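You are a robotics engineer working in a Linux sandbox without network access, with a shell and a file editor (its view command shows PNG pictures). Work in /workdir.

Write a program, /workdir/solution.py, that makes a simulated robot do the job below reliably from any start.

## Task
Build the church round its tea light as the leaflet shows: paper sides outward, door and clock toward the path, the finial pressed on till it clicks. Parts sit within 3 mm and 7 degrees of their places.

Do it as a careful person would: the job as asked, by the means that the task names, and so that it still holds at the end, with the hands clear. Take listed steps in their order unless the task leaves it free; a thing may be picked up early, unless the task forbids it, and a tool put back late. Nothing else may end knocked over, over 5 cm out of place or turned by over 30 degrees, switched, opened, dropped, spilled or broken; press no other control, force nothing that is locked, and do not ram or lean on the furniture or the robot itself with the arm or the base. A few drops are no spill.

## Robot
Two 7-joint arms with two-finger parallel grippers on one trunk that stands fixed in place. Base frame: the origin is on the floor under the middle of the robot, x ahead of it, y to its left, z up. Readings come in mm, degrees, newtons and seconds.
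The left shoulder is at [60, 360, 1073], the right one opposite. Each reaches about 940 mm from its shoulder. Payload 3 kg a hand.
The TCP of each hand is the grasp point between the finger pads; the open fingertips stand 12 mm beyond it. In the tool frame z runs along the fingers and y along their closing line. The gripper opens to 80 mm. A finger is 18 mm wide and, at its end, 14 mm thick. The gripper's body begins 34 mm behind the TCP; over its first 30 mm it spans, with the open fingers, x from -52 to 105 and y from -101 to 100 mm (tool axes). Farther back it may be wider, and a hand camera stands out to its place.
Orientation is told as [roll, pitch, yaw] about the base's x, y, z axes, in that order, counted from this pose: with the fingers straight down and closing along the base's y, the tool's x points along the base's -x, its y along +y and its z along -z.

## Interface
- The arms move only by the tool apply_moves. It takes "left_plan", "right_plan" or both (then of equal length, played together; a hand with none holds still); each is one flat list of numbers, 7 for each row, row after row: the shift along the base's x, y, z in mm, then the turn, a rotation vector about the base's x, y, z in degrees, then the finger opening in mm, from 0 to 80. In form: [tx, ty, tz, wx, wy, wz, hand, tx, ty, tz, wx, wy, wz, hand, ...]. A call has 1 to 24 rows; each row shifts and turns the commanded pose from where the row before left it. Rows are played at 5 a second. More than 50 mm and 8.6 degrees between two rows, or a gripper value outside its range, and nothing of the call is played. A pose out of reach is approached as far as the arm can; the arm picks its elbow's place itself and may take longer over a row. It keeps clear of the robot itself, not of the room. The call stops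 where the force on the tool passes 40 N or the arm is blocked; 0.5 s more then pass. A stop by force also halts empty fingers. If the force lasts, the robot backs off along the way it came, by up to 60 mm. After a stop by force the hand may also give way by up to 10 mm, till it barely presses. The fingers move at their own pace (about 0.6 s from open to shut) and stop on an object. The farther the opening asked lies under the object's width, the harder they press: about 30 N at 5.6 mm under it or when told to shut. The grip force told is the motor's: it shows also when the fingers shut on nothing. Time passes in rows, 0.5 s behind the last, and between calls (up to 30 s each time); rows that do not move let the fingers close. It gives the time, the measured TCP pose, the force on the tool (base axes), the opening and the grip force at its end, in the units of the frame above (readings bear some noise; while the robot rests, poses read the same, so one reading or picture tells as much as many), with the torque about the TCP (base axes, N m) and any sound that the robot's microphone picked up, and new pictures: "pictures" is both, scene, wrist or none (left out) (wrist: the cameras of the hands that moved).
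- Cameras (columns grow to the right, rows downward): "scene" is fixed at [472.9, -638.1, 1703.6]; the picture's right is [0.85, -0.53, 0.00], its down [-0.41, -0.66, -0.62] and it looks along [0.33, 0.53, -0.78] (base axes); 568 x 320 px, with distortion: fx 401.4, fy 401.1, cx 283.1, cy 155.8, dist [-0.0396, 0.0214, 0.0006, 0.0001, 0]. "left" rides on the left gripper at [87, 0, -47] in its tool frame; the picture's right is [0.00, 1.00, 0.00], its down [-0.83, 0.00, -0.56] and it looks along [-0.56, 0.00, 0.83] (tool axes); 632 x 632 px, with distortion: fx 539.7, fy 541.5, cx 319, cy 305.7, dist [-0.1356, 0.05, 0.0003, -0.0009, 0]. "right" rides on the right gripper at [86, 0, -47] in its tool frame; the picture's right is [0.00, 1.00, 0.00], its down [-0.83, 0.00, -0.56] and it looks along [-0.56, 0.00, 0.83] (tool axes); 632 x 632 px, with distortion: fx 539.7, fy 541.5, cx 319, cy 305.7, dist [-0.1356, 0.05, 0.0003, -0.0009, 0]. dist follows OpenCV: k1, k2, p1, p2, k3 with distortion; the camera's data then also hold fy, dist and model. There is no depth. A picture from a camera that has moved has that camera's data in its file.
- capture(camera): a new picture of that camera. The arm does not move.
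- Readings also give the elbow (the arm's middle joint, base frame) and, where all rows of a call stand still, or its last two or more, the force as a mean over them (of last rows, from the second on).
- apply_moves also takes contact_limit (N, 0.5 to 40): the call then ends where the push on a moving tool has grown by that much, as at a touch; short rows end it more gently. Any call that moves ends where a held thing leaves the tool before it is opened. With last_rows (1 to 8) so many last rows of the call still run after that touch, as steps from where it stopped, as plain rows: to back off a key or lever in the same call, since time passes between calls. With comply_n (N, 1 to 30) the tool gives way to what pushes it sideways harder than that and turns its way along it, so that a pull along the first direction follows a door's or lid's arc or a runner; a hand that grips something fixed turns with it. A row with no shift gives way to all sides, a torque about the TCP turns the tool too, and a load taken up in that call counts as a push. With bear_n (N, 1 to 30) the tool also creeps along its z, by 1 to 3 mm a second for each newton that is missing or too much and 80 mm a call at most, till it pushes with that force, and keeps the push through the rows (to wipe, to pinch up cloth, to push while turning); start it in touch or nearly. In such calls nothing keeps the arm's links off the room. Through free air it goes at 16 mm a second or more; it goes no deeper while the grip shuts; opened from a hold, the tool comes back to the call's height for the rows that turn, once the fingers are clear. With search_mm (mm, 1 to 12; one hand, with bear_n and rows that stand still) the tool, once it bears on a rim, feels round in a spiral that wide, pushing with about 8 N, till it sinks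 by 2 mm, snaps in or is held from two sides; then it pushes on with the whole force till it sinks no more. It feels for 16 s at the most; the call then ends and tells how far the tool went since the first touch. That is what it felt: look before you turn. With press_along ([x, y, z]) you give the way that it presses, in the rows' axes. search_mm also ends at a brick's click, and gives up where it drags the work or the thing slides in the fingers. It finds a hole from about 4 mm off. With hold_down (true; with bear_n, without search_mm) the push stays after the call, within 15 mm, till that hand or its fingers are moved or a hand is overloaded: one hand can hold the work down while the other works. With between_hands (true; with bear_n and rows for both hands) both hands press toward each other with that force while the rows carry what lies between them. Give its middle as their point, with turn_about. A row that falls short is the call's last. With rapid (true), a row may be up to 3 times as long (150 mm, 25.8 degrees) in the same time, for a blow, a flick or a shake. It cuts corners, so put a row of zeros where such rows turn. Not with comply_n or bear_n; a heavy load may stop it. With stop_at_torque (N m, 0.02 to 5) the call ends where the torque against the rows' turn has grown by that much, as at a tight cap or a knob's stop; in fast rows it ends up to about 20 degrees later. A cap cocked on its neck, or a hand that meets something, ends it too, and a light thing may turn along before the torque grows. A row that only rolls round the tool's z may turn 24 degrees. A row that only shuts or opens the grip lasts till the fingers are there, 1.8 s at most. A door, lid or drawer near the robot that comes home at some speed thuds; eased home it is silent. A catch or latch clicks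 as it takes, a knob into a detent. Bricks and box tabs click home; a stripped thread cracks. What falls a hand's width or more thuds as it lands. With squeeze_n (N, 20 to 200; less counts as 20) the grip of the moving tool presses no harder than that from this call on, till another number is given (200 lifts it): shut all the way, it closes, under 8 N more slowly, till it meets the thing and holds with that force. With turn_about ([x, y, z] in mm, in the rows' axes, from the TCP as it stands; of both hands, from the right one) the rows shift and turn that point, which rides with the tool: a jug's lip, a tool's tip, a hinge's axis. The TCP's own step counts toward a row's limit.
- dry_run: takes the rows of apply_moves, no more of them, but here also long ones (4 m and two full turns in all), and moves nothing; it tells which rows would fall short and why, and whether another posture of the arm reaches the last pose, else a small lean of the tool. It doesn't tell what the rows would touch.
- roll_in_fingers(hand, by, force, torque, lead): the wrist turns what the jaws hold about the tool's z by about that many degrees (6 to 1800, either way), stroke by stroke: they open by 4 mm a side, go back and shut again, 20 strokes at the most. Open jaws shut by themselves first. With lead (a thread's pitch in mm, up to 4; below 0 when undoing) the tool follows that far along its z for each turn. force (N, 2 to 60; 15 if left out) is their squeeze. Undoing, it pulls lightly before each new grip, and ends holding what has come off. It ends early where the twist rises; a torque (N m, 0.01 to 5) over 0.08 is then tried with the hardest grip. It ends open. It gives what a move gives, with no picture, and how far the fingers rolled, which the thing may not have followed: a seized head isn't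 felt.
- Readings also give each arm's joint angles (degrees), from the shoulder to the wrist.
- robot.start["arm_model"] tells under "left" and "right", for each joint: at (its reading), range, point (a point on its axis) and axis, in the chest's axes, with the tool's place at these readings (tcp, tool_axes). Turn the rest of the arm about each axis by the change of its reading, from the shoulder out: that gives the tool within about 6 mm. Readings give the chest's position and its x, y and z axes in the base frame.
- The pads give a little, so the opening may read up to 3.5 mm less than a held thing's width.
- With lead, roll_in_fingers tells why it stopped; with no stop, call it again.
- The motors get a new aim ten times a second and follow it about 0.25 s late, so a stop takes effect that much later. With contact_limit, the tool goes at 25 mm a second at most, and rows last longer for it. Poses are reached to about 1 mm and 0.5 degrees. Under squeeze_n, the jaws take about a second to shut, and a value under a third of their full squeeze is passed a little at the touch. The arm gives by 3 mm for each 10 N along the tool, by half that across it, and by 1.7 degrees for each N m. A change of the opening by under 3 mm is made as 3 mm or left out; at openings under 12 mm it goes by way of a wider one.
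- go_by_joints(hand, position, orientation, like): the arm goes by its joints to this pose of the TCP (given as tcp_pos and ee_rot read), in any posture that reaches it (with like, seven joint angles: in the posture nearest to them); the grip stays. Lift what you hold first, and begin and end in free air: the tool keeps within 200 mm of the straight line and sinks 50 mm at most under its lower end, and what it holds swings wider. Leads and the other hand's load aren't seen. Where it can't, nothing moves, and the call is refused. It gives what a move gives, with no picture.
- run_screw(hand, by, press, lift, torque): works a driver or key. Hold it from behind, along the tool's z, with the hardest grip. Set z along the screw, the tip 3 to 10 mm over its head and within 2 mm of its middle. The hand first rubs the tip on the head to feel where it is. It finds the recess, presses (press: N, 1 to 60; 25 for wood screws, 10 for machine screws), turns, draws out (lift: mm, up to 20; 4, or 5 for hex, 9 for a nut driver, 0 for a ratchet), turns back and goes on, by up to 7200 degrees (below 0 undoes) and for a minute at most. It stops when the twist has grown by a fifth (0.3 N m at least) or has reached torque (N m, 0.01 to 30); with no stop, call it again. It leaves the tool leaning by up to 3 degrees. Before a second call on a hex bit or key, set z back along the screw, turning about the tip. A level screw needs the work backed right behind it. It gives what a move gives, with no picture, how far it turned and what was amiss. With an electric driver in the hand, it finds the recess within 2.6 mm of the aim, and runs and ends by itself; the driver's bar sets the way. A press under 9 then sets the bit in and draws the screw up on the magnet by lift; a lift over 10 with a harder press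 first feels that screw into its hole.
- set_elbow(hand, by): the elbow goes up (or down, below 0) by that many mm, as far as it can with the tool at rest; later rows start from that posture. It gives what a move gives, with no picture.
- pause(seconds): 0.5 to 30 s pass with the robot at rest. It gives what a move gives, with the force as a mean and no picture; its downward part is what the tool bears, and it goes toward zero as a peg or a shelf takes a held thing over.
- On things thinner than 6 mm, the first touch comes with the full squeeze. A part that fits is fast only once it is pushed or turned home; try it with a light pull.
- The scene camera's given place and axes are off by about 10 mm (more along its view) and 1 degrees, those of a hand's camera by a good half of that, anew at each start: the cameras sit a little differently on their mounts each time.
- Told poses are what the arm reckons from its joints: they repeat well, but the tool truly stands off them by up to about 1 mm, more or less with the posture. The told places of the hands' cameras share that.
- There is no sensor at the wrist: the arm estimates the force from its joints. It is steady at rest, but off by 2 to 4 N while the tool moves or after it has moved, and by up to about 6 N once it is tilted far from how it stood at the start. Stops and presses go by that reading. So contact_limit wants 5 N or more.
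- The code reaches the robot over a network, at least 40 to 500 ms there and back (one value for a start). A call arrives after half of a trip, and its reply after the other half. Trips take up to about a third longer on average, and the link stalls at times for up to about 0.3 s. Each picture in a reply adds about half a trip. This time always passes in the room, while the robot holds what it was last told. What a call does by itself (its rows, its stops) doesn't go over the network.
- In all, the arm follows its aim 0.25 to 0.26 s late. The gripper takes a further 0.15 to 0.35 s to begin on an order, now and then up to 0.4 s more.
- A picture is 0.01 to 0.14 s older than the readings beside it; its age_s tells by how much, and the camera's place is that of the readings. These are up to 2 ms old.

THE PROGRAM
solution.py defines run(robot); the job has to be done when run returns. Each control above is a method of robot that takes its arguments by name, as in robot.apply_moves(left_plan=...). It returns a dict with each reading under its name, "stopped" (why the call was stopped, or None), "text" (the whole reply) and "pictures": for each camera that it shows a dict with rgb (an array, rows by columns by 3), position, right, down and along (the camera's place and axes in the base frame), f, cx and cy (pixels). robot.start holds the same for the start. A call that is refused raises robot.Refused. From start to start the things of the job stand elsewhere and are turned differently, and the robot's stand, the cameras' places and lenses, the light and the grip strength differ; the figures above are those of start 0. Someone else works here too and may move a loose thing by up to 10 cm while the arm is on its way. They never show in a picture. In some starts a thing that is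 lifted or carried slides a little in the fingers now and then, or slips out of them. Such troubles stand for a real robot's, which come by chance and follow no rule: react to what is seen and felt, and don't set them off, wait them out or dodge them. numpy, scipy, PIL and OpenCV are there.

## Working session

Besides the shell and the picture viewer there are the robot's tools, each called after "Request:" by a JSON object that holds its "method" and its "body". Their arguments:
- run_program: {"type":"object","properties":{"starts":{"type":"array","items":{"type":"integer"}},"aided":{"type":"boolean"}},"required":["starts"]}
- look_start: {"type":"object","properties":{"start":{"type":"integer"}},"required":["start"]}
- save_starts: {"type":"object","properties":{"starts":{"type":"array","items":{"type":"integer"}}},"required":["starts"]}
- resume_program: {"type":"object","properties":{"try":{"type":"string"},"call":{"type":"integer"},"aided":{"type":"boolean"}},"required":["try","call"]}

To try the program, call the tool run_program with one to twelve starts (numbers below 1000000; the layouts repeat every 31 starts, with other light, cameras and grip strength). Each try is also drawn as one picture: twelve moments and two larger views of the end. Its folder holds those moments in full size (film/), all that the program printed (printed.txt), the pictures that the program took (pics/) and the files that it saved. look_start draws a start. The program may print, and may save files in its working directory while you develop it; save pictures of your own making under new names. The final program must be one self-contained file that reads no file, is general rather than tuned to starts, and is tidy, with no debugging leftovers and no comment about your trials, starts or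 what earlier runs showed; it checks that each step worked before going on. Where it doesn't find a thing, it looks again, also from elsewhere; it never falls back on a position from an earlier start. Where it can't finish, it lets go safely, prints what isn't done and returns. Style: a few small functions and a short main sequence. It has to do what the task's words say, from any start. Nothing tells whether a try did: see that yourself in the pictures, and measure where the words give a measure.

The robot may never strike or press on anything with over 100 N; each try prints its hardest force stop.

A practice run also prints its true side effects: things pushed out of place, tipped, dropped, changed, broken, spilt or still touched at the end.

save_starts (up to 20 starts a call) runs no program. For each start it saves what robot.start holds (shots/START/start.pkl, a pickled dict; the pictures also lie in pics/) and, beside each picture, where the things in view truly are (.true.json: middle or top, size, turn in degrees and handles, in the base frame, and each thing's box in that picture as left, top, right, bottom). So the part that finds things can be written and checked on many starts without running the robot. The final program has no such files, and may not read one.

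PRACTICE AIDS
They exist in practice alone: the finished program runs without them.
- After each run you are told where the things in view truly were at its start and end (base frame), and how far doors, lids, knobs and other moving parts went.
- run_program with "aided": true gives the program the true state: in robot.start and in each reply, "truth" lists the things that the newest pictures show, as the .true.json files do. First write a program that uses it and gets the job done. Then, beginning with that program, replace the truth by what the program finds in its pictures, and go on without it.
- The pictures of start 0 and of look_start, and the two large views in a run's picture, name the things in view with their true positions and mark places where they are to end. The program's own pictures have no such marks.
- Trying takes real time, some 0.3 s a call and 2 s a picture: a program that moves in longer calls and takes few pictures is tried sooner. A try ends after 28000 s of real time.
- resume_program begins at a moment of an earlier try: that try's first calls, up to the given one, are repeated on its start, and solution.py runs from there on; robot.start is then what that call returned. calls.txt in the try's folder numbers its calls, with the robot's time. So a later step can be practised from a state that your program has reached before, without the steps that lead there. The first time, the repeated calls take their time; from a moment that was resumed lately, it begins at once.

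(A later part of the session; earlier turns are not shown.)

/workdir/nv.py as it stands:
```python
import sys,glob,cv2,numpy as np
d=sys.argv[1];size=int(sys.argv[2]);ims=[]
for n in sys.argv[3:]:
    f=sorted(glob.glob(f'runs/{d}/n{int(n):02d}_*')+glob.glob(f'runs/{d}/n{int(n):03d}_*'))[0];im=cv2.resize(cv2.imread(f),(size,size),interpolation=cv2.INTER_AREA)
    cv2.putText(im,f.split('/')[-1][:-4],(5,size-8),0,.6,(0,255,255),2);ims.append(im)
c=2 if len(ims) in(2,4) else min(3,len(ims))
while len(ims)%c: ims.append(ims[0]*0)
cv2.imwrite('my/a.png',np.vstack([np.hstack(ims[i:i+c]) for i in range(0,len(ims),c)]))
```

View /workdir/my/a.png

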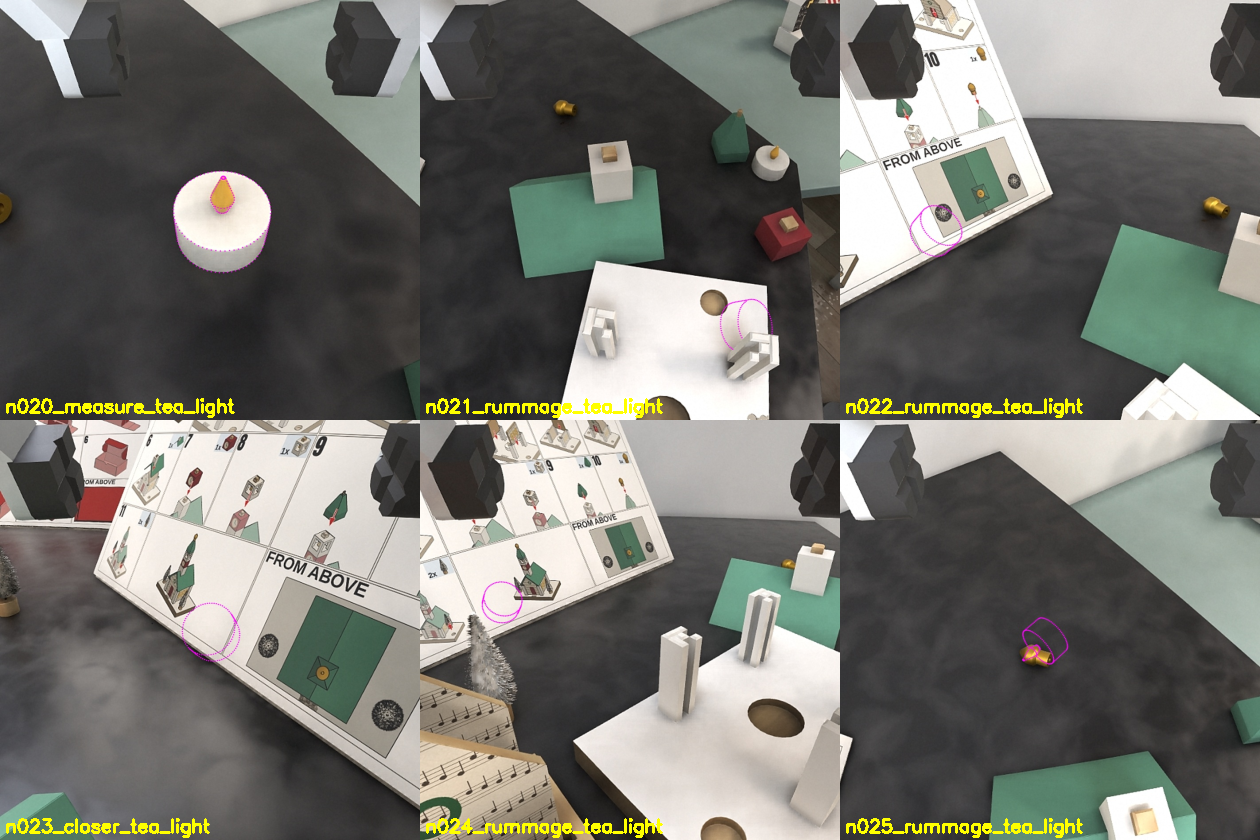

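```bash
cd /workdir && sed -n 15,101p runs/042_start3/log.txt | grep -v stock | sed -E 's/ +/ /g' | cut -c1-150; python3 nv.py 042_start3 420 19 20 25 27 29 31; cat t14.py | head -40; cat pv.py | head -30
```

```text
plan tea light 51 r 0.0 0.0 False
 17 measure 0.91 0.83 [1.3 0.6] 
 grip 36.5 
 WILL DROP tea light 442
 HEARD thud 65
 INJECT at [683.9, -181.0, 1118.1]
TROUBLE tea light 65 it slipped out of the fingers
 MOVED battery tea light [ 743. -458. 928.] [ 621. -221. 924.] tilt 137 call 73
 18 rummage 0.92 
 19 closer 0.89 137.14 [ 610.3 -223.1 937.3] 
plan tea light 95 R 4.91 135.0 True
 MOVED church roof [ 729. -246. 955.] [ 721. -309. 955.] tilt 0 call 104
 20 measure 0.61 0.92 [0.4 2.3] 
TROUBLE tea light 104 the tea light is not where it was
 gone roof 3.0 1.0 -0.03 True 
 21 rummage 0.96 
 22 closer 0.9 137.63 [ 610.4 -223.2 937.5] 
 23 rummage 0.92 
 24 closer 0.93 0.0 [ 721.6 -309.1 911. ] 
plan tea light 166 R 4.84 135.0 True
 25 measure 0.72 0.92 [0.3 2.6] 
 grip 36.8 
 down 2.6 5.3 True 
 down 2.6 5.5 True 
 MOVED battery tea light [ 621. -221. 924.] [ 708. -450. 929.] tilt 90 call 196
 OFF [-2.9 0.9 -0.8] tilt 90
push tea light 196 right [33.8 9.1 0. ] 45.0
TROUBLE tea light 206 it is out of reach
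 MOVED battery tea light [ 708. -450. 929.] [ 728. -442. 929.] tilt 90 call 213
 26 rummage 0.95 
 27 closer 0.88 90.0 [ 733. -458.3 929.5] 
push tea light 234 right [-30.3 -17.5 0. ] 22.0
TROUBLE tea light 242 it is out of reach
 MOVED battery tea light [ 728. -442. 929.] [ 721. -447. 929.] tilt 90 call 252
 28 rummage 0.91 
 29 closer 0.91 90.0 [ 725.4 -464.1 929.6] 
push tea light 275 right [-33.8 -9.1 0. ] 22.0
TROUBLE tea light 283 it is out of reach
 MOVED battery tea light [ 721. -447. 929.] [ 702. -450. 929.] tilt 90 call 294
 30 rummage 0.92 
 31 closer 0.92 90.0 [ 705. -467.4 929.3] 
push tea light 317 right [30.3 17.5 0. ] 0.0
TROUBLE tea light 328 it is out of reach
Not done tea light: it is out of reach
from dev import *
def rebuild(s,name,T):
    b=layout(s);p=b.named(name)
    for q in b.parts[:b.parts.index(p)]: b.shift(q,b.base.T@q.seat);q.on=b.base;q.done=True
    b.shift(p,T);p.on=None;return b,p
def plot(b,p,size=300):
    r=b.room();c=p.middle;x,y=np.meshgrid(np.linspace(130,-130,size),np.linspace(130,-130,size),indexing='ij')
    pts=np.stack([x+c[0],y+c[1],x*0],-1);h=r.heights(pts,0)-910;own=r.heights(pts,0)>b.room(p).heights(pts,0)
    im=cv2.applyColorMap(np.clip(h*2,0,255).astype(np.uint8),cv2.COLORMAP_VIRIDIS);im[own]=(0,0,255);return im
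if __name__=='__main__':
  ims=[]
  for s,name,T,tip,res in sum((pickle.load(open(f'my/fails{i}.pkl','rb')) for i in(1,2)),[]):
    b,p=rebuild(s,name,T);room=b.room(p)
    tools=((p.T@p.turns)@np.array([g.pose for g in p.grips_at(p.T)])[:,None]).reshape(-1,4,4)
    ok=abs(tools[:,2,1])<.75;solids=hand_shape(round(p.grips[0].width+8)).solids
    f=room.hits(spread(tools,skins(solids[:4],3)),1);bd=room.hits(spread(tools,skins(solids[4:],7)),4)
    print(len(ims),s,name,tip,'tools',ok.sum(),'fingers ok',(ok&~f).sum(),'body ok',(ok&~bd).sum(),'both',(ok&~f&~bd).sum())
    im=plot(b,p,200);cv2.putText(im,f'{len(ims)} {name} {tip}',(3,14),0,.45,(255,255,255));ims.append(im)
  sheet(ims,cols=6)
from dev import *
def loadpics(d,s):
    b=blank(s);out={}
    for f in sorted(glob.glob(f'/workdir/runs/{d}/pics/*_*.json')):
        n=f.split('/')[-1][:-5]
        if 'scene' in n or 'true' in n: continue
        p=json.load(open(f));p['rgb']=cv2.imread(f[:-4]+'png')[:,:,::-1].copy();out[n]=p
    return b,out
def cam(p): return frame(p['position'],[p[k] for k in('right','down','along')])
def mk(b,P,n,opening=80):
    arm=b.arms['left' in n];tool=cam(P[n])@inv(NOM[arm.name])
    return View(P[n],tool,arm.mount,[(hand_shape(opening,False),tool)])
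NOM={}
def setup(d,s,cal):
    b,P=loadpics(d,s)
    st=b.arms[0].robot.start
    for a in b.arms:
        t0=pose((0,0,0))
        # nominal mount from this start's first picture is not known without readings: take the told figures
        c=cam(P['000_'+a.name]);NOM[a.name]=a.mount.copy();a.calibrated=False
    b.base.T=pose((652,-32,910),yaw=-90);b.table=910
    for a in b.arms[::-1]:
        views=[mk(b,P,n+'_'+a.name,44) for n in cal[a.name]]
        bases=[base_in(v,b.base.T) for v in views]
        adjust_mount(b,a,views,bases,[]);tips=[tips_in(v,44) for v in views]
        print(a.name,adjust_mount(b,a,views,bases,[t for t,s in tips if s>.6]),[round(s,2) for t,s in tips],untwist(inv(NOM[a.name])@a.mount),b.base.T[:3,3]);a.calibrated=True
    return b,P
```

View /workdir/my/a.png

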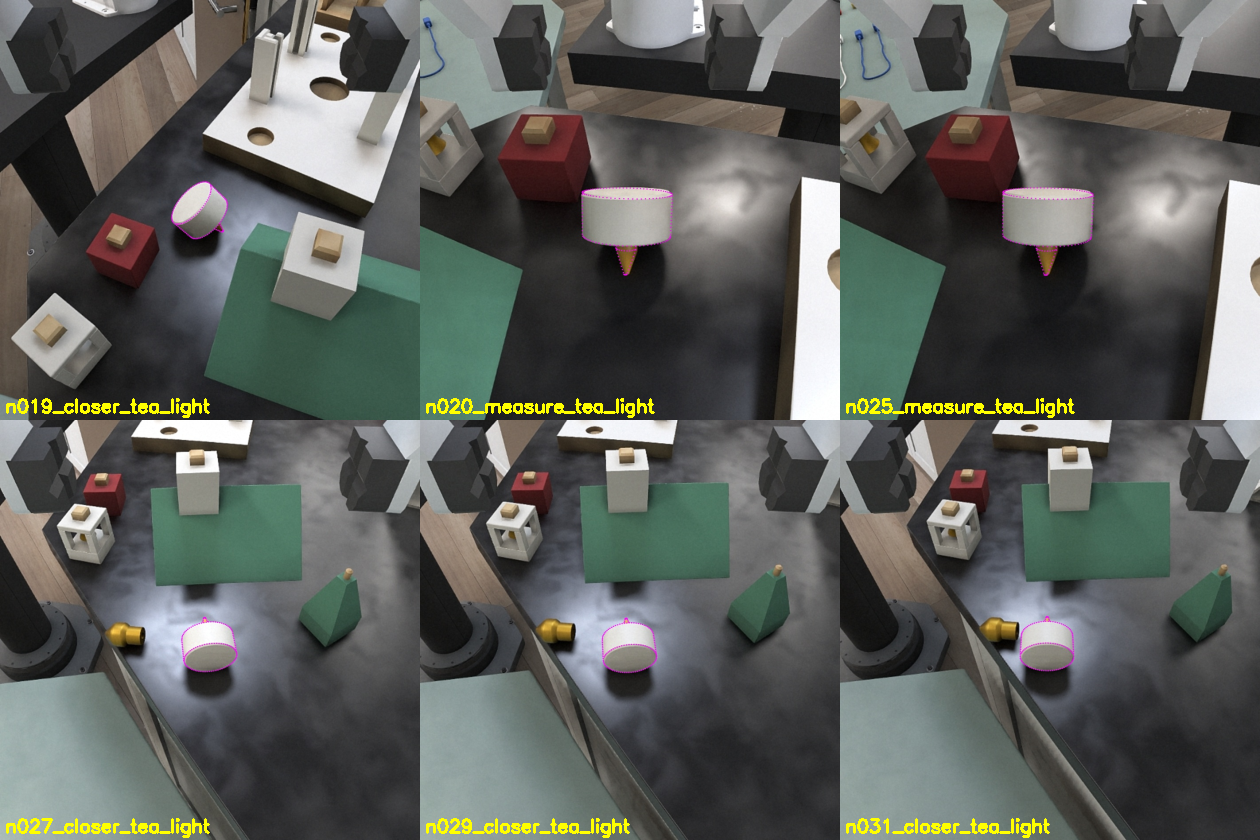

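```bash
cd /workdir && for d in runs/0[2-4]*; do f=$d/log.txt; if [ -f $f ] && ! grep -q "WILL DROP" $f && grep -q "slipped out" $f; then echo "$(basename $d): $(grep -E "slipped out|^Not|CRASH" $f | sed -E 's/ +/ /g; s/TROUBLE //; s/it slipped out of the fingers/slip/' | cut -c1-110 | tr '\n' '|')"; fi; done; head -c 600 runs/040_start232/calls.txt; grep -l "left the tool" runs/0[3-4]*/calls.txt 2>/dev/null | head -30; cat t13.py
```

```text
025_start107: blue window gable 174 slip|belfry 423 slip|belfry 445 slip|Not done: finial, first tree, second tree (finial: it is out of reach).|
025_start116: roof 254 slip|
030_start8: red door gable 304 slip|Not done: red door gable, roof, clock block, belfry, spire, finial, first tree, second tree (red door gable: i|
031_start205: first window wall 157 slip|clock block 368 slip|Not done: clock block, belfry, spire, finial, first tree, second tree (clock block: the fingers met something)|
039_start222: second tree 541 slip|
041_start217: clock block 296 slip|Not done: clock block, belfry, spire, finial, first tree, second tree (clock block: the front of the clock blo|
041_start222: roof 249 slip|clock block 329 slip|spire 440 slip|Not done: spire, finial, first tree, second tree (spire: it is out of reach).|
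041_start238: tea light 82 slip|
1 1.6 s apply_moves
2 3.6 s apply_moves
3 6.0 s go_by_joints
4 8.1 s go_by_joints
5 10.6 s go_by_joints
6 12.0 s apply_moves
7 16.3 s go_by_joints
8 18.4 s apply_moves
9 20.9 s go_by_joints
10 22.9 s go_by_joints
11 25.2 s go_by_joints
12 28.0 s go_by_joints
13 30.0 s go_by_joints
14 31.3 s apply_moves
15 33.9 s go_by_joints
16 35.3 s apply_moves
17 42.3 s apply_moves
18 45.0 s go_by_joints
19 47.4 s go_by_joints
20 49.8 s go_by_joints
21 52.2 s go_by_joints
22 53.4 s go_by_joints
23 54.8 s apply_moves
24 57.8 s go_by_joints
25 60.0 s go_by_joints
26 62.2 s go_by_joints
27 63.4 s go_by_joints
from dev import *
import collections
from scipy.spatial import cKDTree
seed=int(sys.argv[1]);rng=np.random.default_rng(seed)
def foot(sh,T): return carry(T,skins(sh.solids,4))[:,:2]
names=sys.argv[3].split(',') if len(sys.argv)>3 else ['tea light','roof','clock block','belfry','spire','finial','first tree']
def case(rng):
    while True:
        s=int(rng.integers(31));b=layout(s)
        if any(p.T is None for p in b.parts) or b.holder.T is None: continue
        p=b.named(names[rng.integers(len(names))])
        for q in b.parts[:b.parts.index(p)]: b.shift(q,b.base.T@q.seat);q.on=b.base;q.done=True
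        tree=cKDTree(np.vstack([foot(sh,T) for sh,T in b.standing(p)]))
        tip=([0]+list(p.tips)*3)[rng.integers(1+3*len(p.tips))]
        for _ in range(200):
            u=rng.uniform(0,1);at=p.middle*(1-u)+u*carry(b.base.T,p.seat[:3,3])+np.r_[rng.normal(0,55,2),0]
            loc=carry(inv(b.base.T),at);onbase=abs(loc[0])<120 and abs(loc[1])<75
            T=pose((at[0],at[1],910+20*onbase),yaw=rng.uniform(0,360))@p.laid(pose(pitch=tip))
            pts=carry(T,skins(p.shape.solids,4))
            if loc[1]>-95 and not (b.room(p).heights(pts,0)>pts[:,2]+.5).any(): break
        else: continue
        b.shift(p,T);p.on=None
        return s,b,p,tip,onbase
if __name__=='__main__':
    t0=time.time();stat=collections.defaultdict(collections.Counter);fails=[]
    while time.time()-t0<float(sys.argv[2]):
        s,b,p,tip,onbase=case(rng);t=time.time()
        for attempt in range(2):
            try: pk,pt=plan_carry(b,p) if p.shape is not TREE else (lambda r:r[1:] if r[0]<np.inf else plan_carry(b,p))(min((direct_carry(b,p,b.base.T@p.seat),),key=first));res='direct' if pt.seated else 'via';break
            except Lost: p.lost=False
        else:
            room=b.room(p);can=min(grasp_options(a,room,p.grips_at(p.T),p.T@p.turns,4,65)[0].min() for a in b.arms if a.calibrated)
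            res='nopick' if can==np.inf else 'noplace';fails.append((s,p.name,p.T,tip,res))
            print(s,p.name,tip,p.middle.round(),'rel',carry(inv(b.base.T),p.middle)[:2].round(),'axis',round(np.degrees(np.arctan2(p.T[1,2],p.T[0,2]))),res,round(time.time()-t),flush=True)
        stat[p.name,tip][res]+=1
    pickle.dump(fails,open(f'my/fails{seed}.pkl','wb'))
    for k in sorted(stat): print(k,dict(stat[k]))
```

```bash
cd /workdir && cat src/p2_kit.py; cat src/p4_find.py; cat x_wd.py
```

```text
# ---------------------------------------------------------------- the kit and the hand, in their own frames
# A part's origin is the middle of its underside; its front (paper, clock, path) faces -y.

DOWN = pose(pitch=180)
SLOTS = (-63, -21, 21, 63)
STUB = -24.7
PAPER = (-4, -2.9)
OBLONG = oblong(48, 0, 66)
GABLE = [(-44, 0), (44, 0), (44, 74), (0, 118), (-44, 74)]


def chamfered(x, y, z, cut, paint):
    x, y = sorted(x), sorted(y)
    top = [(i, j, z[1]) for i in (x[0] + cut, x[1] - cut) for j in (y[0] + cut, y[1] - cut)]
    return Solid([(i, j, k) for i in x for j in y for k in (z[0], z[1] - cut)] + top, paint)


def peg(z, y=0):
    return chamfered((-6, 6), (y - 6, y + 6), (z, z + 8), 1.5, "wood")


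def base_shape():
    inner, groove, outer, across = (-9, -3.35), (-3.35, 3.35), (3.35, 9), (-9, 9)
    bars = ((groove, groove), (inner, inner), (outer, (-9, 3.35)), (across, outer))
    posts = [chamfered(i * (48 + np.array(x)), j * (52 + np.array(y)), (20, 82.2), 1.2, "white")
             for i in (-1, 1) for j in (-1, 1) for x, y in bars]
    holes = [circle(19.7, 20, count=40), circle(11.55, 20, (-98, -30)), circle(11.55, 20, (98, -30))]
    return Shape([box((-120, 120), (-75, 75), (0.4, 20), "white")] + posts, [(np.array(h), UP) for h in holes],
                 [Solid([(x, y, z + i) for x, y, z in hole for i in (-1, 1)], "wood") for hole in holes], 4)


def roof_shape():
    halves = [slab([(0, 60), (i * 59.9, 0), (i * 53.7, 0), (0, 53.7)], (-66, 66), "green") for i in (-1, 1)]
    stub = [slab([(0, 59.9), (i * 17, 43), (i * 17, 83), (0, 83)], (STUB - 17, STUB + 17), "white") for i in (-1, 1)]
    return Shape(halves + stub + [peg(83, STUB)], step=2.5)


def block_shape(height, paint, marks=()):
    return Shape([box((-17, 17), (-17, 17), (0, height), paint), peg(height)], marks=marks, step=1.5)


def wall_shape(outline, marks):
    return Shape([slab(outline, (-3, 3), "wood")], marks=[slab(outline, PAPER, "paper")] + marks)


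BASE = base_shape()
ROOF = roof_shape()
HOLDER = Shape([box((-58, 58), (-82.5, 82.5), (0, 18), "wood")], step=3)
WALL = wall_shape(OBLONG, [box((x - 7, x + 7), PAPER, (18, 48), "gold") for x in (-24, 0, 24)])
DOOR_GABLE = wall_shape(GABLE, [box((-13, 13), PAPER, (0, 47), "red")])
BLUE_GABLE = wall_shape(GABLE, [slab(dial(16, 59), PAPER, "blue")])
CLOCK = block_shape(30, "red", [slab(dial(10, 15.5), (-18, -16), "dial")])
BELFRY = block_shape(40, "white")
SPIRE = Shape([Solid(square(17, 17, 0) + square(17, 17, 16.6) + square(5, 5, 55), "green"),
               turned([(2.5, 55), (2.5, 61.5), (1, 63)], "wood")], step=1.5)
FINIAL = Shape([turned([(7, 0), (7, 11)], "gold"),
                turned([(7, 11), (9.5, 14.2), (9.5, 21.7), (2.2, 30)], "gold")], step=1)
TEA_LIGHT = Shape([turned([(19, 0), (19, 18)], "white"), turned([(2.5, 18), (4.5, 24), (0.7, 36)], "gold")], step=1.5)
TREE = Shape([turned([(12, 16), (17.5, 26), (17, 42), (2, 95)], "bristle"), turned([(10.9, 0), (10.9, 16)], "wood")])
LEAFLET = Shape([Solid([(x, y, z) for x in (-210, 210) for y, z in ((0, 5.5), (150, 265.5), (152, 264), (2, 4))],
                       "white")], step=8)


@functools.lru_cache(None)
def hand_shape(opening, whole=True):
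    """The fingers at an opening and, if whole, the gripper's body, its camera and the wrist."""
    solids = []
    for side in (-1, 1):
        def level(half, near, far, z):
            return [(x, side * (opening / 2 + y), z) for x in (-half, half) for y in (near, far)]
        solids += [Solid(level(9, 0, 14, 12) + level(9, 0, 15, -6.5)),
                   Solid(level(10, 6, 16, -6.5) + level(11, 12, 28, -25) + level(11, 12, 28, -34))]
    if whole:
        solids += [Solid(square(20, 101, -34) + square(31, 104, -100) + square(31, 95, -150)),
                   box((-52, -26), (-19, 19), (-84, -44)),
                   slab([(71, -62), (91, -45), (108, -64), (92, -83), (25, -104), (25, -90)], (-18, 18))]
    return Shape(solids, step=5)


def tip_shape(opening):
    """The bright plates that the hand's camera sees on the fingertips."""
    return Shape([box((10.08, 10.1), side * (opening / 2 + np.array([9, 13.8])), (-6.65, 8.85), "white")
                  for side in (-1, 1)], step=1)
# ---------------------------------------------------------------- finding things

CELL = 4.0


def patch(shape, rest):
    """The middle and the half sides of the low part of a shape that lies in a rest."""
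    corners = carry(rest, shape.corners)
    corners = corners[corners[:, 2] < 70]
    return (corners.min(0) + corners.max(0)) / 2, np.ptp(corners[:, :2], axis=0).clip(18, None) / 2


def spots(views, shape, rest, centre, radius, others, count):
    """The places near centre, a point on the table, where a patch of the shape's paint and size stands out."""
    middle, half = patch(shape, rest)
    ticks = np.arange(-radius, radius + 1, CELL)
    cells = np.stack(np.meshgrid(ticks, ticks, [min(middle[2], 30)]), -1)[:, :, 0] + centre
    tint, seen = np.zeros((2, len(ticks), len(ticks)))
    for view in views:
        pixels = view.project(cells.reshape(-1, 3)).reshape(*tint.shape, 2).astype(np.float32)
        pixels[np.linalg.norm(cells - view.camera[:3, 3], axis=2) > 750] = -9
        vacant = view.vacant(others).astype(np.float32)
        tint += cv2.remap(view.tint(shape.paint) * vacant, pixels, None, cv2.INTER_LINEAR)
        seen += cv2.remap(vacant, pixels, None, cv2.INTER_LINEAR)
    tint = cv2.morphologyEx(((tint + 0.1) / (seen + 0.25)).astype(np.float32), cv2.MORPH_CLOSE, np.ones((5, 5)))
    score = 0
    reach = int(np.hypot(*half) / CELL) + 7
    plane = np.stack(np.meshgrid(*[np.arange(-reach, reach + 1) * CELL] * 2), -1)
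    for yaw in np.arange(0, 180, 600 / half.max() if half.max() > 30 else 180):
        out = (abs(plane @ pose(yaw=yaw)[:2, :2]) - half).max(2)
        inside, ring = out < -1, (out > 7) & (out < 24)
        score = np.maximum(score, cv2.filter2D(tint, -1, inside / inside.sum() - ring / ring.sum()))
    found = []
    while len(found) < count and score.max() > 0.1:
        found.append(cells[np.unravel_index(score.argmax(), score.shape)] * [1, 1, 0] + centre * UP)
        score[np.linalg.norm((cells - found[-1])[..., :2], axis=2) < 1.3 * half.max() + 12] = 0
    return found


def best_views(views, point, others, count=3):
    """The views that show a point best: near, unhidden and well inside the picture."""
    def merit(view):
        margin = (view.size / 2 - abs(view.project(point[None])[0] - view.size / 2)).min()
        return min(margin, 90) * (0.2 + view.free(point[None], others)[0]) / np.linalg.norm(view.camera[:3, 3] - point)
    return sorted((view for view in views if merit(view) > 0), key=lambda view: -merit(view))[:count]


def likeness(views, shape, T, others):
    """How well the paints show on a shape standing at T, how much its paint shows round it,
    and the share of it that the best view has in sight."""
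    matches, halo, sight = collections.defaultdict(list), [], 0
    for view in views:
        shown = []
        for paint, dots in shape.dots.items():
            dots = carry(T, dots[~shape.hides(carry(inv(T), view.camera[:3, 3]), dots)])
            free = view.free(dots, others)
            x, y = np.rint(view.project(dots[free])).astype(int).T
            matches[paint] += view.tint(paint)[y, x].tolist()
            shown += free.tolist()
        away, sight = cv2.distanceTransform(1 - view.cover([(shape, T)]), cv2.DIST_L2, 3), max(sight, np.mean(shown))
        halo += view.tint(shape.paint)[(away > 4) & (away < 12) & view.vacant(others)].tolist()
    weights = {paint: len(match) ** 0.25 for paint, match in matches.items() if len(match) > 5}
    inside = sum(weight * np.mean(matches[paint]) for paint, weight in weights.items())
    return inside / (sum(weights.values()) + 0.1), sum(halo) / (len(halo) + 20), sight


def facing(eye, shape, T):
    """Those dots of the last mark on the front of a shape standing at T that face an eye."""
    dots = carry(T, shape.dots[shape.marks[-1].paint])
    return dots[unit(eye - dots) @ T[:3, 1] < -0.22]


def painted(views, shape, T, others):
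    """How well its last mark shows on the front of a shape standing at T; below 0 if no picture shows that place."""
    scores, paint = [], shape.marks[-1].paint
    for view in views:
        dots = facing(view.camera[:3, 3], shape, T)
        x, y = np.rint(view.project(dots[view.free(dots, others)])).astype(int).T
        if len(x) > 0.25 * len(shape.dots[paint]):
            scores.append(view.tint(paint)[y, x].mean())
    note("painted", "", scores=scores)
    return np.percentile(scores, 75) if scores else -1


def apart(shape, T, others):
    """Whether a shape at T is another thing than those that are known already."""
    return all(np.linalg.norm(carry(T, shape.middle) - carry(at, other.middle)) > 24 for other, at in others)


def locate(views, shape, guesses, others, spans, slack=(3, 3, 0.3, 0.01, 0.01, 3)):
    """The best pose within spans (per axis of a level frame) of the guesses, and its merit, from 0 to about 1."""
    pivot, coarse = level_pivot(shape, guesses[0]), max(1, max(spans[:3]) / 8)
    degree = np.degrees(1.5 * coarse / np.linalg.norm(shape.corners[:, :2] - shape.middle[:2], axis=1).max())
    twists = grid(spans, (coarse, coarse, 2 * coarse, degree, degree, degree))
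    found = []
    for T in search(views, shape, guesses, pivot, twists, 1 + coarse, others, 6 if shape is FINIAL else 4, True):
        T, share = fit(views, shape, T, pivot, slack, others)
        paint, halo, sight = likeness(views, shape, T, others)
        found.append(((share + paint - halo) / 2 * min(1, sight / (0.1 if shape is LEAFLET else 0.4)), T))
    return max(found, key=first)


def find(views, shape, rests, turns, centre, radius, others, count, enough=0.72, rise=0):
    """Poses of a shape lying in one of its rests near centre, with their merits, the best first."""
    found = []
    for spot in spots(views, shape, rests[0], centre, radius, others, count):
        if found and max(map(first, found)) > enough:
            break
        near = best_views(views, spot + patch(shape, rests[0])[0] * UP, others)
        for rest in rests if near else ():
            size, whole = np.ptp(shape.corners, axis=0).max(), 360 if lean(rest) > 20 else 360 / turns
            step = 0 if whole < 20 else 30 if size < 70 else 15
            middle = pose(-patch(shape, rest)[0] * [1, 1, 0]) @ rest
            guesses = [pose(spot, yaw=yaw) @ middle for yaw in np.arange(0, whole, step or 360)]
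            span = np.clip(size / 2.5, 10, 24)
            slack = (3, 3, 0.3 + rise / 4, 0.01, 0.01, 3)
            merit, T = locate(near, shape, guesses, others, (span, span, rise, 0, 0, step / 2), slack)
            found.append((merit, T))
            if 0.35 < merit < 0.85:
                finer = locate(near, shape, [T], others, (7, 7, 0, 0, 0, step / 6), slack)
                found[-1] = max(found[-1], finer, key=first)
    return sorted(found, key=first, reverse=True)


def scan(views, shape, poses):
    """How well a shape lies along the pictures' edges and on its paints, at many poses that differ by a shift."""
    def pixels(view, points):
        return view.project(spread(poses, points).reshape(-1, 3)).reshape(len(poses), -1, 2).astype(np.float32)

    total = 0
    for view in views:
        eye = carry(inv(poses.mean(0)), view.camera[:3, 3])
        index = shape.showing(eye)
        index = index[::len(index) // 36 + 1]
        where = pixels(view, shape.points[index])
        x, y = unit(pixels(view, shape.points[index] + shape.along[index]) - where).transpose(2, 0, 1)
        grain = cv2.remap(view.grain(4), where, None, cv2.INTER_NEAREST)
        shown = {paint: dots[~shape.hides(eye, dots)] for paint, dots in shape.dots.items()}
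        tints = [cv2.remap(view.tint(paint), pixels(view, dots[::int(len(dots) ** 0.6)]), None, cv2.INTER_NEAREST)
                 for paint, dots in shown.items() if len(dots)]
        total += (grain[..., 0] * (y * y - x * x) - grain[..., 1] * 2 * x * y).mean(1) + np.hstack(tints).mean(1) / 2
    return total / len(views)


def landings(views, shape, turn, cells, room):
    """The two best poses, with their scores, of a shape that is turned so and has come down over one of the cells."""
    poses = np.tile(turn @ pose(-shape.middle), (len(cells), 1, 1))
    poses[:, :3, 3] += cells
    points = spread(poses, skins(shape.solids, 8))
    heights = room.heights(points, 0)
    drop = (np.minimum(heights, room.table + 20) - points[..., 2]).max(1) + turn[2, 3]
    poses[:, 2, 3] += drop
    buried = (heights > np.maximum(points[..., 2] + drop[:, None] + 3, room.table + 22)).mean(1)
    scores = scan(views, shape, poses) - np.minimum(3 * buried, 0.5)
    elsewhere = np.linalg.norm(cells - cells[scores.argmax()], axis=1) > 25
    return [(scores[i], poses[i]) for i in (scores.argmax(), np.where(elsewhere, scores, -9).argmax())]


def settle(views, shape, T, room, others):
    """The merit and the pose that refine a rough one: level or, if that fits clearly better, leaning."""
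    pivot, found = pose(shape.middle) @ frame((0, 0, 0), T[:3, :3]), []
    for spans, steps, slack, bonus in (((6, 6, 0, 0, 0, 10), 2, (3, 3, 0.3, 0.01, 0.01, 3), 0.04),
                                       ((4, 4, 9, 10, 10, 10), (2, 2, 3, 5, 5, 5), [3] * 6, 0)):
        start = search(views, shape, [T], pivot, grid(spans, steps), 2.5, others, 1, True)[0]
        fitted, share = fit(views, shape, start, pivot, slack, others, (8, 6, 4, 3, 2, 2))
        paint, halo, sight = likeness(views, shape, fitted, others)
        points = carry(fitted, np.vstack([shape.middle, skins(shape.solids, 4)]))
        depth = np.min([solid.distance(carry(inv(at), points)) for other, at in others for solid in other.solids], 0)
        buried = np.mean((depth < -1.5) & (points[:, 2] > room.table + 21) | (points[:, 2] < room.table - 3))
        merit = (2 * share + paint - halo) / 3 * min(1, sight / 0.4) - 3 * buried + bonus
        found.append((merit * (depth[0] > 1), fitted))
    return max(found, key=first)


def rummage(views, shape, turns, centre, radius, room, others):
    """The merit and the pose of a shape that has fallen near centre and lies about in one of the turns."""
    cells = grid((radius, radius, 0, 0, 0, 0), 6 if radius > 50 else 3)[:, :3]
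    cells = cells[np.linalg.norm(cells, axis=1) < radius] + centre * [1, 1, 0]
    rough = sorted((pair for turn in turns for pair in landings(views, shape, turn, cells, room)), key=first)
    return max((settle(views, shape, T, room, others) for _, T in rough[-14:]), key=first)
def run(robot):
    rng=np.random.default_rng(seed_of(robot));t0=time.process_time();LIMIT[0]=t0+600;bench=Bench(Dropper(robot))
    try:
        survey(bench);parts=bench.parts
        for k in rng.choice(4,2,replace=False): DROPS[parts[1+k].name]=[rng.uniform(50,400)]
        for p in parts[5:]: p.done=True
        bench.clicked=True
        plain=globals()['rummage'];count=[0]
        def limited(*a):
            count[0]+=1
            if count[0]>7: count[0]=0;raise Trouble('harness gives up',weight=10)
            return plain(*a)
        globals()['rummage']=limited
        while undone(bench) and any(DROPS.values()):
            part=undone(bench)[0];later=[p for p in parts[:5] if not p.done and p is not part];count[0]=0
            for p in later: p.done=True
            try: build(bench)
            except Trouble as e:
                print('Not done',e);part.done=True
                if any(a.load for a in bench.arms): break
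                for p in bench.things: p.lost=False
            DROPS.pop(part.name,0)
            for p in later: p.done=False
    except Exception: print('CRASH',traceback.format_exc()[-500:])
    print('cpu',round(time.process_time()-t0))
    pickle.dump(KEPT,open('kept.pkl','wb'))
```

```bash
cd /workdir && for d in runs/0[2-4]*; do f=$d/log.txt; if [ -f $f ] && grep -qE "WILL DROP.*(wall|gable)" $f; then echo "$(basename $d): $(grep -E "WILL DROP.*(wall|gable)|closer|^Not|CRASH" $f | sed -E 's/ +/ /g; s/WILL DROP //; s/ [0-9]+ closer/c/; s/window //; s/\.[0-9]+( |\])/\1/g' | cut -c1-70 | tr '\n' '|' | cut -c1-420)"; fi; done; for d in 025_start107 030_start8 031_start205; do echo $d; grep -E -A6 "(wall|gable) [0-9]+ it slipped" runs/$d/log.txt | grep -v stock | sed -E 's/ +/ /g' | cut -c1-140; done
```

```text
028_start0:  second wall 94| blue gable 271| red door gable 65|
029_start1:  red door gable 40| blue gable 110|
029_start2:  second wall 40| blue gable 187| red door gable 274|
029_start4:  red door gable 133| blue gable 219|
029_start5:  second wall 278| blue gable 78|
029_start7:  red door gable 226|CRASH ~~^^^^^^^^^^^^^^^^^^|
029_start9:  blue gable 197| second wall 187|
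038_start1:  first wall 251|c 0 55 [599 204 931. ] |c 0 63 [735 167 925] |c 0 90 [599 209 933. ] |Not done first wall: harness gives up|c 0 8 [634 193 916] | red door gable 75|c 0 0 [677 186 916] |
038_start2:  first wall 150|c 0 0 [635 176 916] | blue gable 258|c 0 45 [704 111 912] |c 0 90 [595 191 931] |Not done blue gable: harness gives up|
038_start4:  first wall 62|c 0 0 [641 186 915] | blue gable 157|c 0 90 [667. 118 931. ] |c 0 90 [767 250 953] |
038_start5:  blue gable 288|c 0 90 [844 77 948. ] |c 0 90 [845 77 948] |Not done blue gable: harness gives up| red door gable 397|c 0 90 [678 132 930] |CRASH ply_moves(**{f"{self.name}_plan": plan}, **options))|
038_start6:  second wall 269|c 0 90 [710 174 930] |c 0 90 [712 173 930] |Not done second wall: harness gives up| red door gable 148|c 0 0 [728 177 916] |
038_start7:  second wall 145|c 0 63 [564 180 912] |c 0 63 [564 180 912] |c 0 63 [564 180 912] |Not done second wall: it is out of reach| blue gable 371|c 0 90 [760 63. 912] |c 0 90 [760 62 913. ] |c 0 90 [760 62 912] |Not done blue gable: it is out of reach|
025_start107
TROUBLE blue window gable 174 it slipped out of the fingers
plan blue window gable 192 l 0.63 0.0 False
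 30 measure 0.91 0.85 [0.1 0. ] 
 grip 5.5 
 SLID [-0.2 -5.3 0.2] tilt 0 0
 31 hold 0.94 [-4.1 -1.7 -0.4] 
 32 measure 0.9 0.92 [0.2 0. ] 
030_start8
TROUBLE red door gable 304 it slipped out of the fingers
 REACH 306
 MOVED red door gable [830. 208. 975.] [854. 86. 952.] tilt 135 call 309
 41 rummage 0.58 
 42 closer 0.63 89.81 [754.5 178.5 925.3] 
 43 rummage 0.42 
 44 rummage 0.46 
031_start205
TROUBLE first window wall 157 it slipped out of the fingers
 30 rummage 0.93 
 31 closer 0.93 11.45 [ 448.7 -341.6 925.8] 
plan first window wall 183 r 3.38 40.0 False
 32 measure 0.97 0.63 [0.1 0.1] 
 grip 5.5 
 33 hold 1.0 [-0.5 1. 0. ] 
```

```bash
cd /workdir && ls runs/038_start5 | grep -E "closer|rummage" | tr '\n' ' '; echo; for s in 1 2 4 5 6 7; do echo "$s: $(grep -E "closer" runs/038_start$s/log.txt | sed -E 's/ +/ /g' | cut -c1-60 | tr '\n' '|')"; done; cat nv.py; cat dev.py | head -50
```

```text
n028_rummage_blue_window_gable.jpg n029_closer_blue_window_gable.jpg n030_rummage_blue_window_gable.jpg n031_closer_blue_window_gable.jpg n032_rummage_blue_window_gable.jpg n033_rummage_blue_window_gable.jpg n034_rummage_blue_window_gable.jpg n040_rummage_red_door_gable.jpg n041_rummage_red_door_gable.jpg n042_rummage_red_door_gable.jpg n043_closer_red_door_gable.jpg n044_rummage_red_door_gable.jpg 
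1:  26 closer 0.6 55.0 [599.2 204.9 931. ] | 28 closer 0.47 63.29 [735.4 167.8 925.2] | 30 closer 0.66 90.0 [599.8 209.7 933. ] | 35 closer 0.94 8.37 [634.8 193.8 916.9] | 49 closer 0.98 0.0 [677.6 186.6 916.3] |
2:  23 closer 0.95 0.0 [635.4 176.1 916.7] | 34 closer 0.89 45.97 [704.2 111.1 912.9] | 36 closer 0.58 90.0 [595.1 191.3 931.6] |
4:  25 closer 0.99 0.0 [641.7 186.7 915.8] | 38 closer 0.63 90.0 [667. 118.1 931. ] | 41 closer 0.96 90.0 [767.5 250.1 953.2] |
5:  29 closer 0.88 90.07 [844.8 77.9 948. ] | 31 closer 0.77 90.41 [845.5 77.6 948.8] | 43 closer 0.65 90.0 [678.7 132.8 930.4] |
6:  27 closer 0.59 90.0 [710.3 174.1 930.3] | 30 closer 0.64 90.0 [712.3 173.5 930.1] | 39 closer 0.99 0.0 [728.6 177.9 916.1] |
7:  27 closer 0.94 63.44 [564.2 180.4 912.3] | 29 closer 0.93 63.27 [564.2 180.3 912.6] | 31 closer 0.95 63.3 [564.3 180.2 912.7] | 34 closer 0.96 90.0 [760.9 63. 912.8] | 36 closer 0.92 90.0 [760.7 62.8 913. ] | 38 closer 0.92 90.0 [760.7 62.8 912.8] |
import sys,glob,cv2,numpy as np
d=sys.argv[1];size=int(sys.argv[2]);ims=[]
for n in sys.argv[3:]:
    f=sorted(glob.glob(f'runs/{d}/n{int(n):02d}_*')+glob.glob(f'runs/{d}/n{int(n):03d}_*'))[0];im=cv2.resize(cv2.imread(f),(size,size),interpolation=cv2.INTER_AREA)
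    cv2.putText(im,f.split('/')[-1][:-4],(5,size-8),0,.6,(0,255,255),2);ims.append(im)
c=2 if len(ims) in(2,4) else min(3,len(ims))
while len(ims)%c: ims.append(ims[0]*0)
cv2.imwrite('my/a.png',np.vstack([np.hstack(ims[i:i+c]) for i in range(0,len(ims),c)]))
import pickle,glob,json,sys,time
import numpy as np, cv2
for f in sorted(glob.glob('/workdir/src/p*.py')): exec(open(f).read(),globals())
np.set_printoptions(precision=2,suppress=True,linewidth=180)
LOG=[]
def note(*a,**k): LOG.append((a[:2],k))
def keep(*a,**k): pass
class R: pass
NAME={'battery tea light':'tea light','church roof':'roof','snowy tree':'tree','church base':'base'}
def tpose(t):
    if t['name']=='finial' and t['tilt']>20: return pose(list(t['centre'][:2])+[919],pitch=t['tilt'],yaw=t['yaw'])@pose((0,0,-15))
    T=pose(list(t['centre'][:2])+[t['foot_top_z'][0]],yaw=t['yaw'])
    return T@pose((0,-96,0)) if t['name']=='leaflet' else T
def truth_of(s):
    out=[]
    for f in glob.glob(f'/workdir/shots/{s%31}/pics/*.true.json'):
        d=json.load(open(f));d=d if isinstance(d,list) else d['things']
        out+=[t for t in d if 'size' in t and 'yaw' in t and not any(o['name']==t['name'] and o['centre']==t['centre'] for o in out)]
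    return out
def blank(s):
    r=R();r.start=pickle.load(open(f'/workdir/shots/{s%31}/start.pkl','rb'));b=Bench(r)
    for a in b.arms: a.calibrated=not(s%31==19 and a.name=='left')
    return b
def layout(s):
    b=blank(s)
    for t in sorted(truth_of(s),key=lambda t:t["name"]!="wall holder"):
        if t['name']=='leaflet': b.things.append(Thing('leaflet',LEAFLET));b.things[-1].T=tpose(t);continue
        for th in b.things:
            if th.T is None and th.name.endswith(NAME.get(t['name'],t['name'])): b.shift(th,tpose(t));th.on=b.holder if th.flat else None;break
    b.table=910.;b.places=[p.T[:3,3] for p in b.parts if p.T is not None]
    return b
def restore(s,k):
    b=blank(s)
    for t,(n,T) in zip(b.things,k['things']):
        if T is not None: b.shift(t,T)
    b.table=b.base.T[2,3]
    for t in b.parts:
        if t.T is not None: t.on=b.base if gap(t.T,b.base.T@t.seat)[0]<8 else b.holder if t.flat else None
    return b
def kview(k,fingers=True):
    return View(k['pic'],k['vtool'],k['mount'],[(hand_shape(round(k['opening']),False),k['tool'])] if fingers else [])
def draw(v,items,zoom=1,crop=None,half=None):
    im=cv2.resize(np.ascontiguousarray(v.rgb[:,:,::-1]),None,fx=zoom,fy=zoom,interpolation=cv2.INTER_CUBIC)
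    for sh,T in items:
        for p in v.edges(sh,T)[1]: cv2.circle(im,tuple(np.round(((p+.5)*zoom-.5)*16).astype(int)),12 if zoom>1.5 else 8,(255,0,255),-1,cv2.LINE_AA,4)
    if crop is not None:
        c=v.project(np.array([crop],float))[0]*zoom;im=cv2.getRectSubPix(im,(2*half,2*half),(round(c[0])+.5,round(c[1])+.5))
    return np.ascontiguousarray(im[::-1,::-1])
def sheet(ims,out='my/a.png',cols=3):
    ims=list(ims)
```

```bash
cd /workdir && python3 - <<'E'
import glob,cv2,numpy as np
ims=[]
for s,n in((1,30),(2,34),(4,41),(5,29),(5,43),(6,30),(7,27),(7,34),(6,39)):
    f=glob.glob(f'runs/038_start{s}/n{n:03d}_*')[0];im=cv2.resize(cv2.imread(f),(440,440),interpolation=cv2.INTER_AREA)
    cv2.putText(im,f'{s} '+f.split('/')[-1][:-4],(5,430),0,.55,(0,255,255),2);ims.append(im)
cv2.imwrite('my/a.png',np.vstack([np.hstack(ims[i:i+3]) for i in range(0,9,3)]))
E
```

```text
(no output)
```

View /workdir/my/a.png

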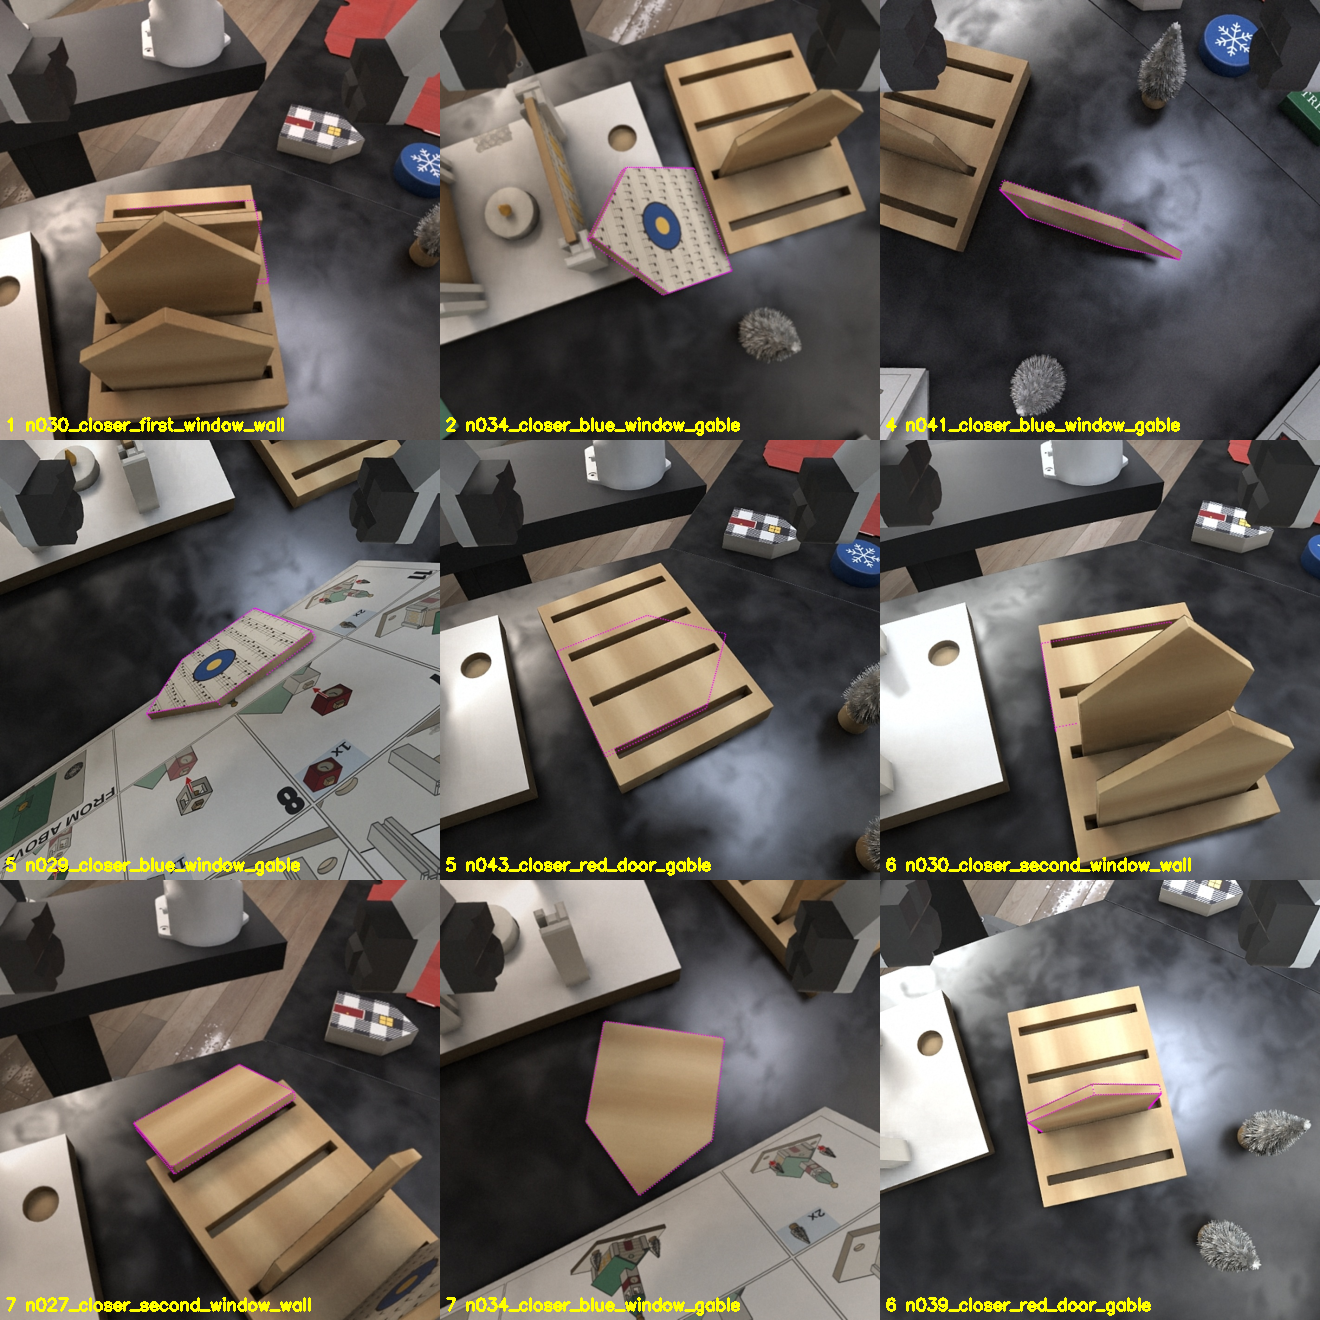

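```bash
cd /workdir && python3 - <<'E'
import re,ast
for s in (1,2,5,6):
    seen={}
    for l in open(f'runs/038_start{s}/moves.txt'):
        if l.startswith('   truth'):
            for n,c,y,t in eval(l[9:],{'np':__import__('numpy'),'array':lambda x:x}):
                if 'wall' in n and 'holder' not in n or 'gable' in n:
                    if t>6: seen[(n,tuple(int(v/15) for v in c))]=(n,c,t)
    print(s,list(seen.values())[-5:])
E
grep -A12 "34 closer" runs/038_start2/log.txt | grep -v stock| sed -E 's/ +/ /g' | cut -c1-130;  grep -A8 "29 closer" runs/038_start5/log.txt | grep -v stock| sed -E 's/ +/ /g' | cut -c1-130
```

```text
1 [('window wall', [143.0, -207.0, 3.0], 90), ('window wall', [640.0, 192.0, 949.0], 8)]
2 [('blue window gable', [702.0, 69.0, 954.0], 46)]
5 [('blue window gable', [861.0, 21.0, 949.0], 90), ('red door gable', [-262.0, -1244.0, 3.0], 90)]
6 []
 34 closer 0.89 45.97 [704.2 111.1 912.9] 
TROUBLE blue window gable 252 it is out of reach
 35 rummage 0.56 
 36 closer 0.58 90.0 [595.1 191.3 931.6] 
 37 rummage 0.29 
 38 rummage 0.1 
 39 rummage 0.41 
TROUBLE blue window gable 340 harness gives up
Not done blue window gable: harness gives up
cpu 438
 29 closer 0.88 90.07 [844.8 77.9 948. ] 
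TROUBLE blue window gable 185 it is out of reach
 30 rummage 0.66 
 31 closer 0.77 90.41 [845.5 77.6 948.8] 
 32 rummage 0.04 
 33 rummage 0.48 
 34 rummage 0.49 
TROUBLE blue window gable 274 harness gives up
Not done blue window gable: harness gives up
```

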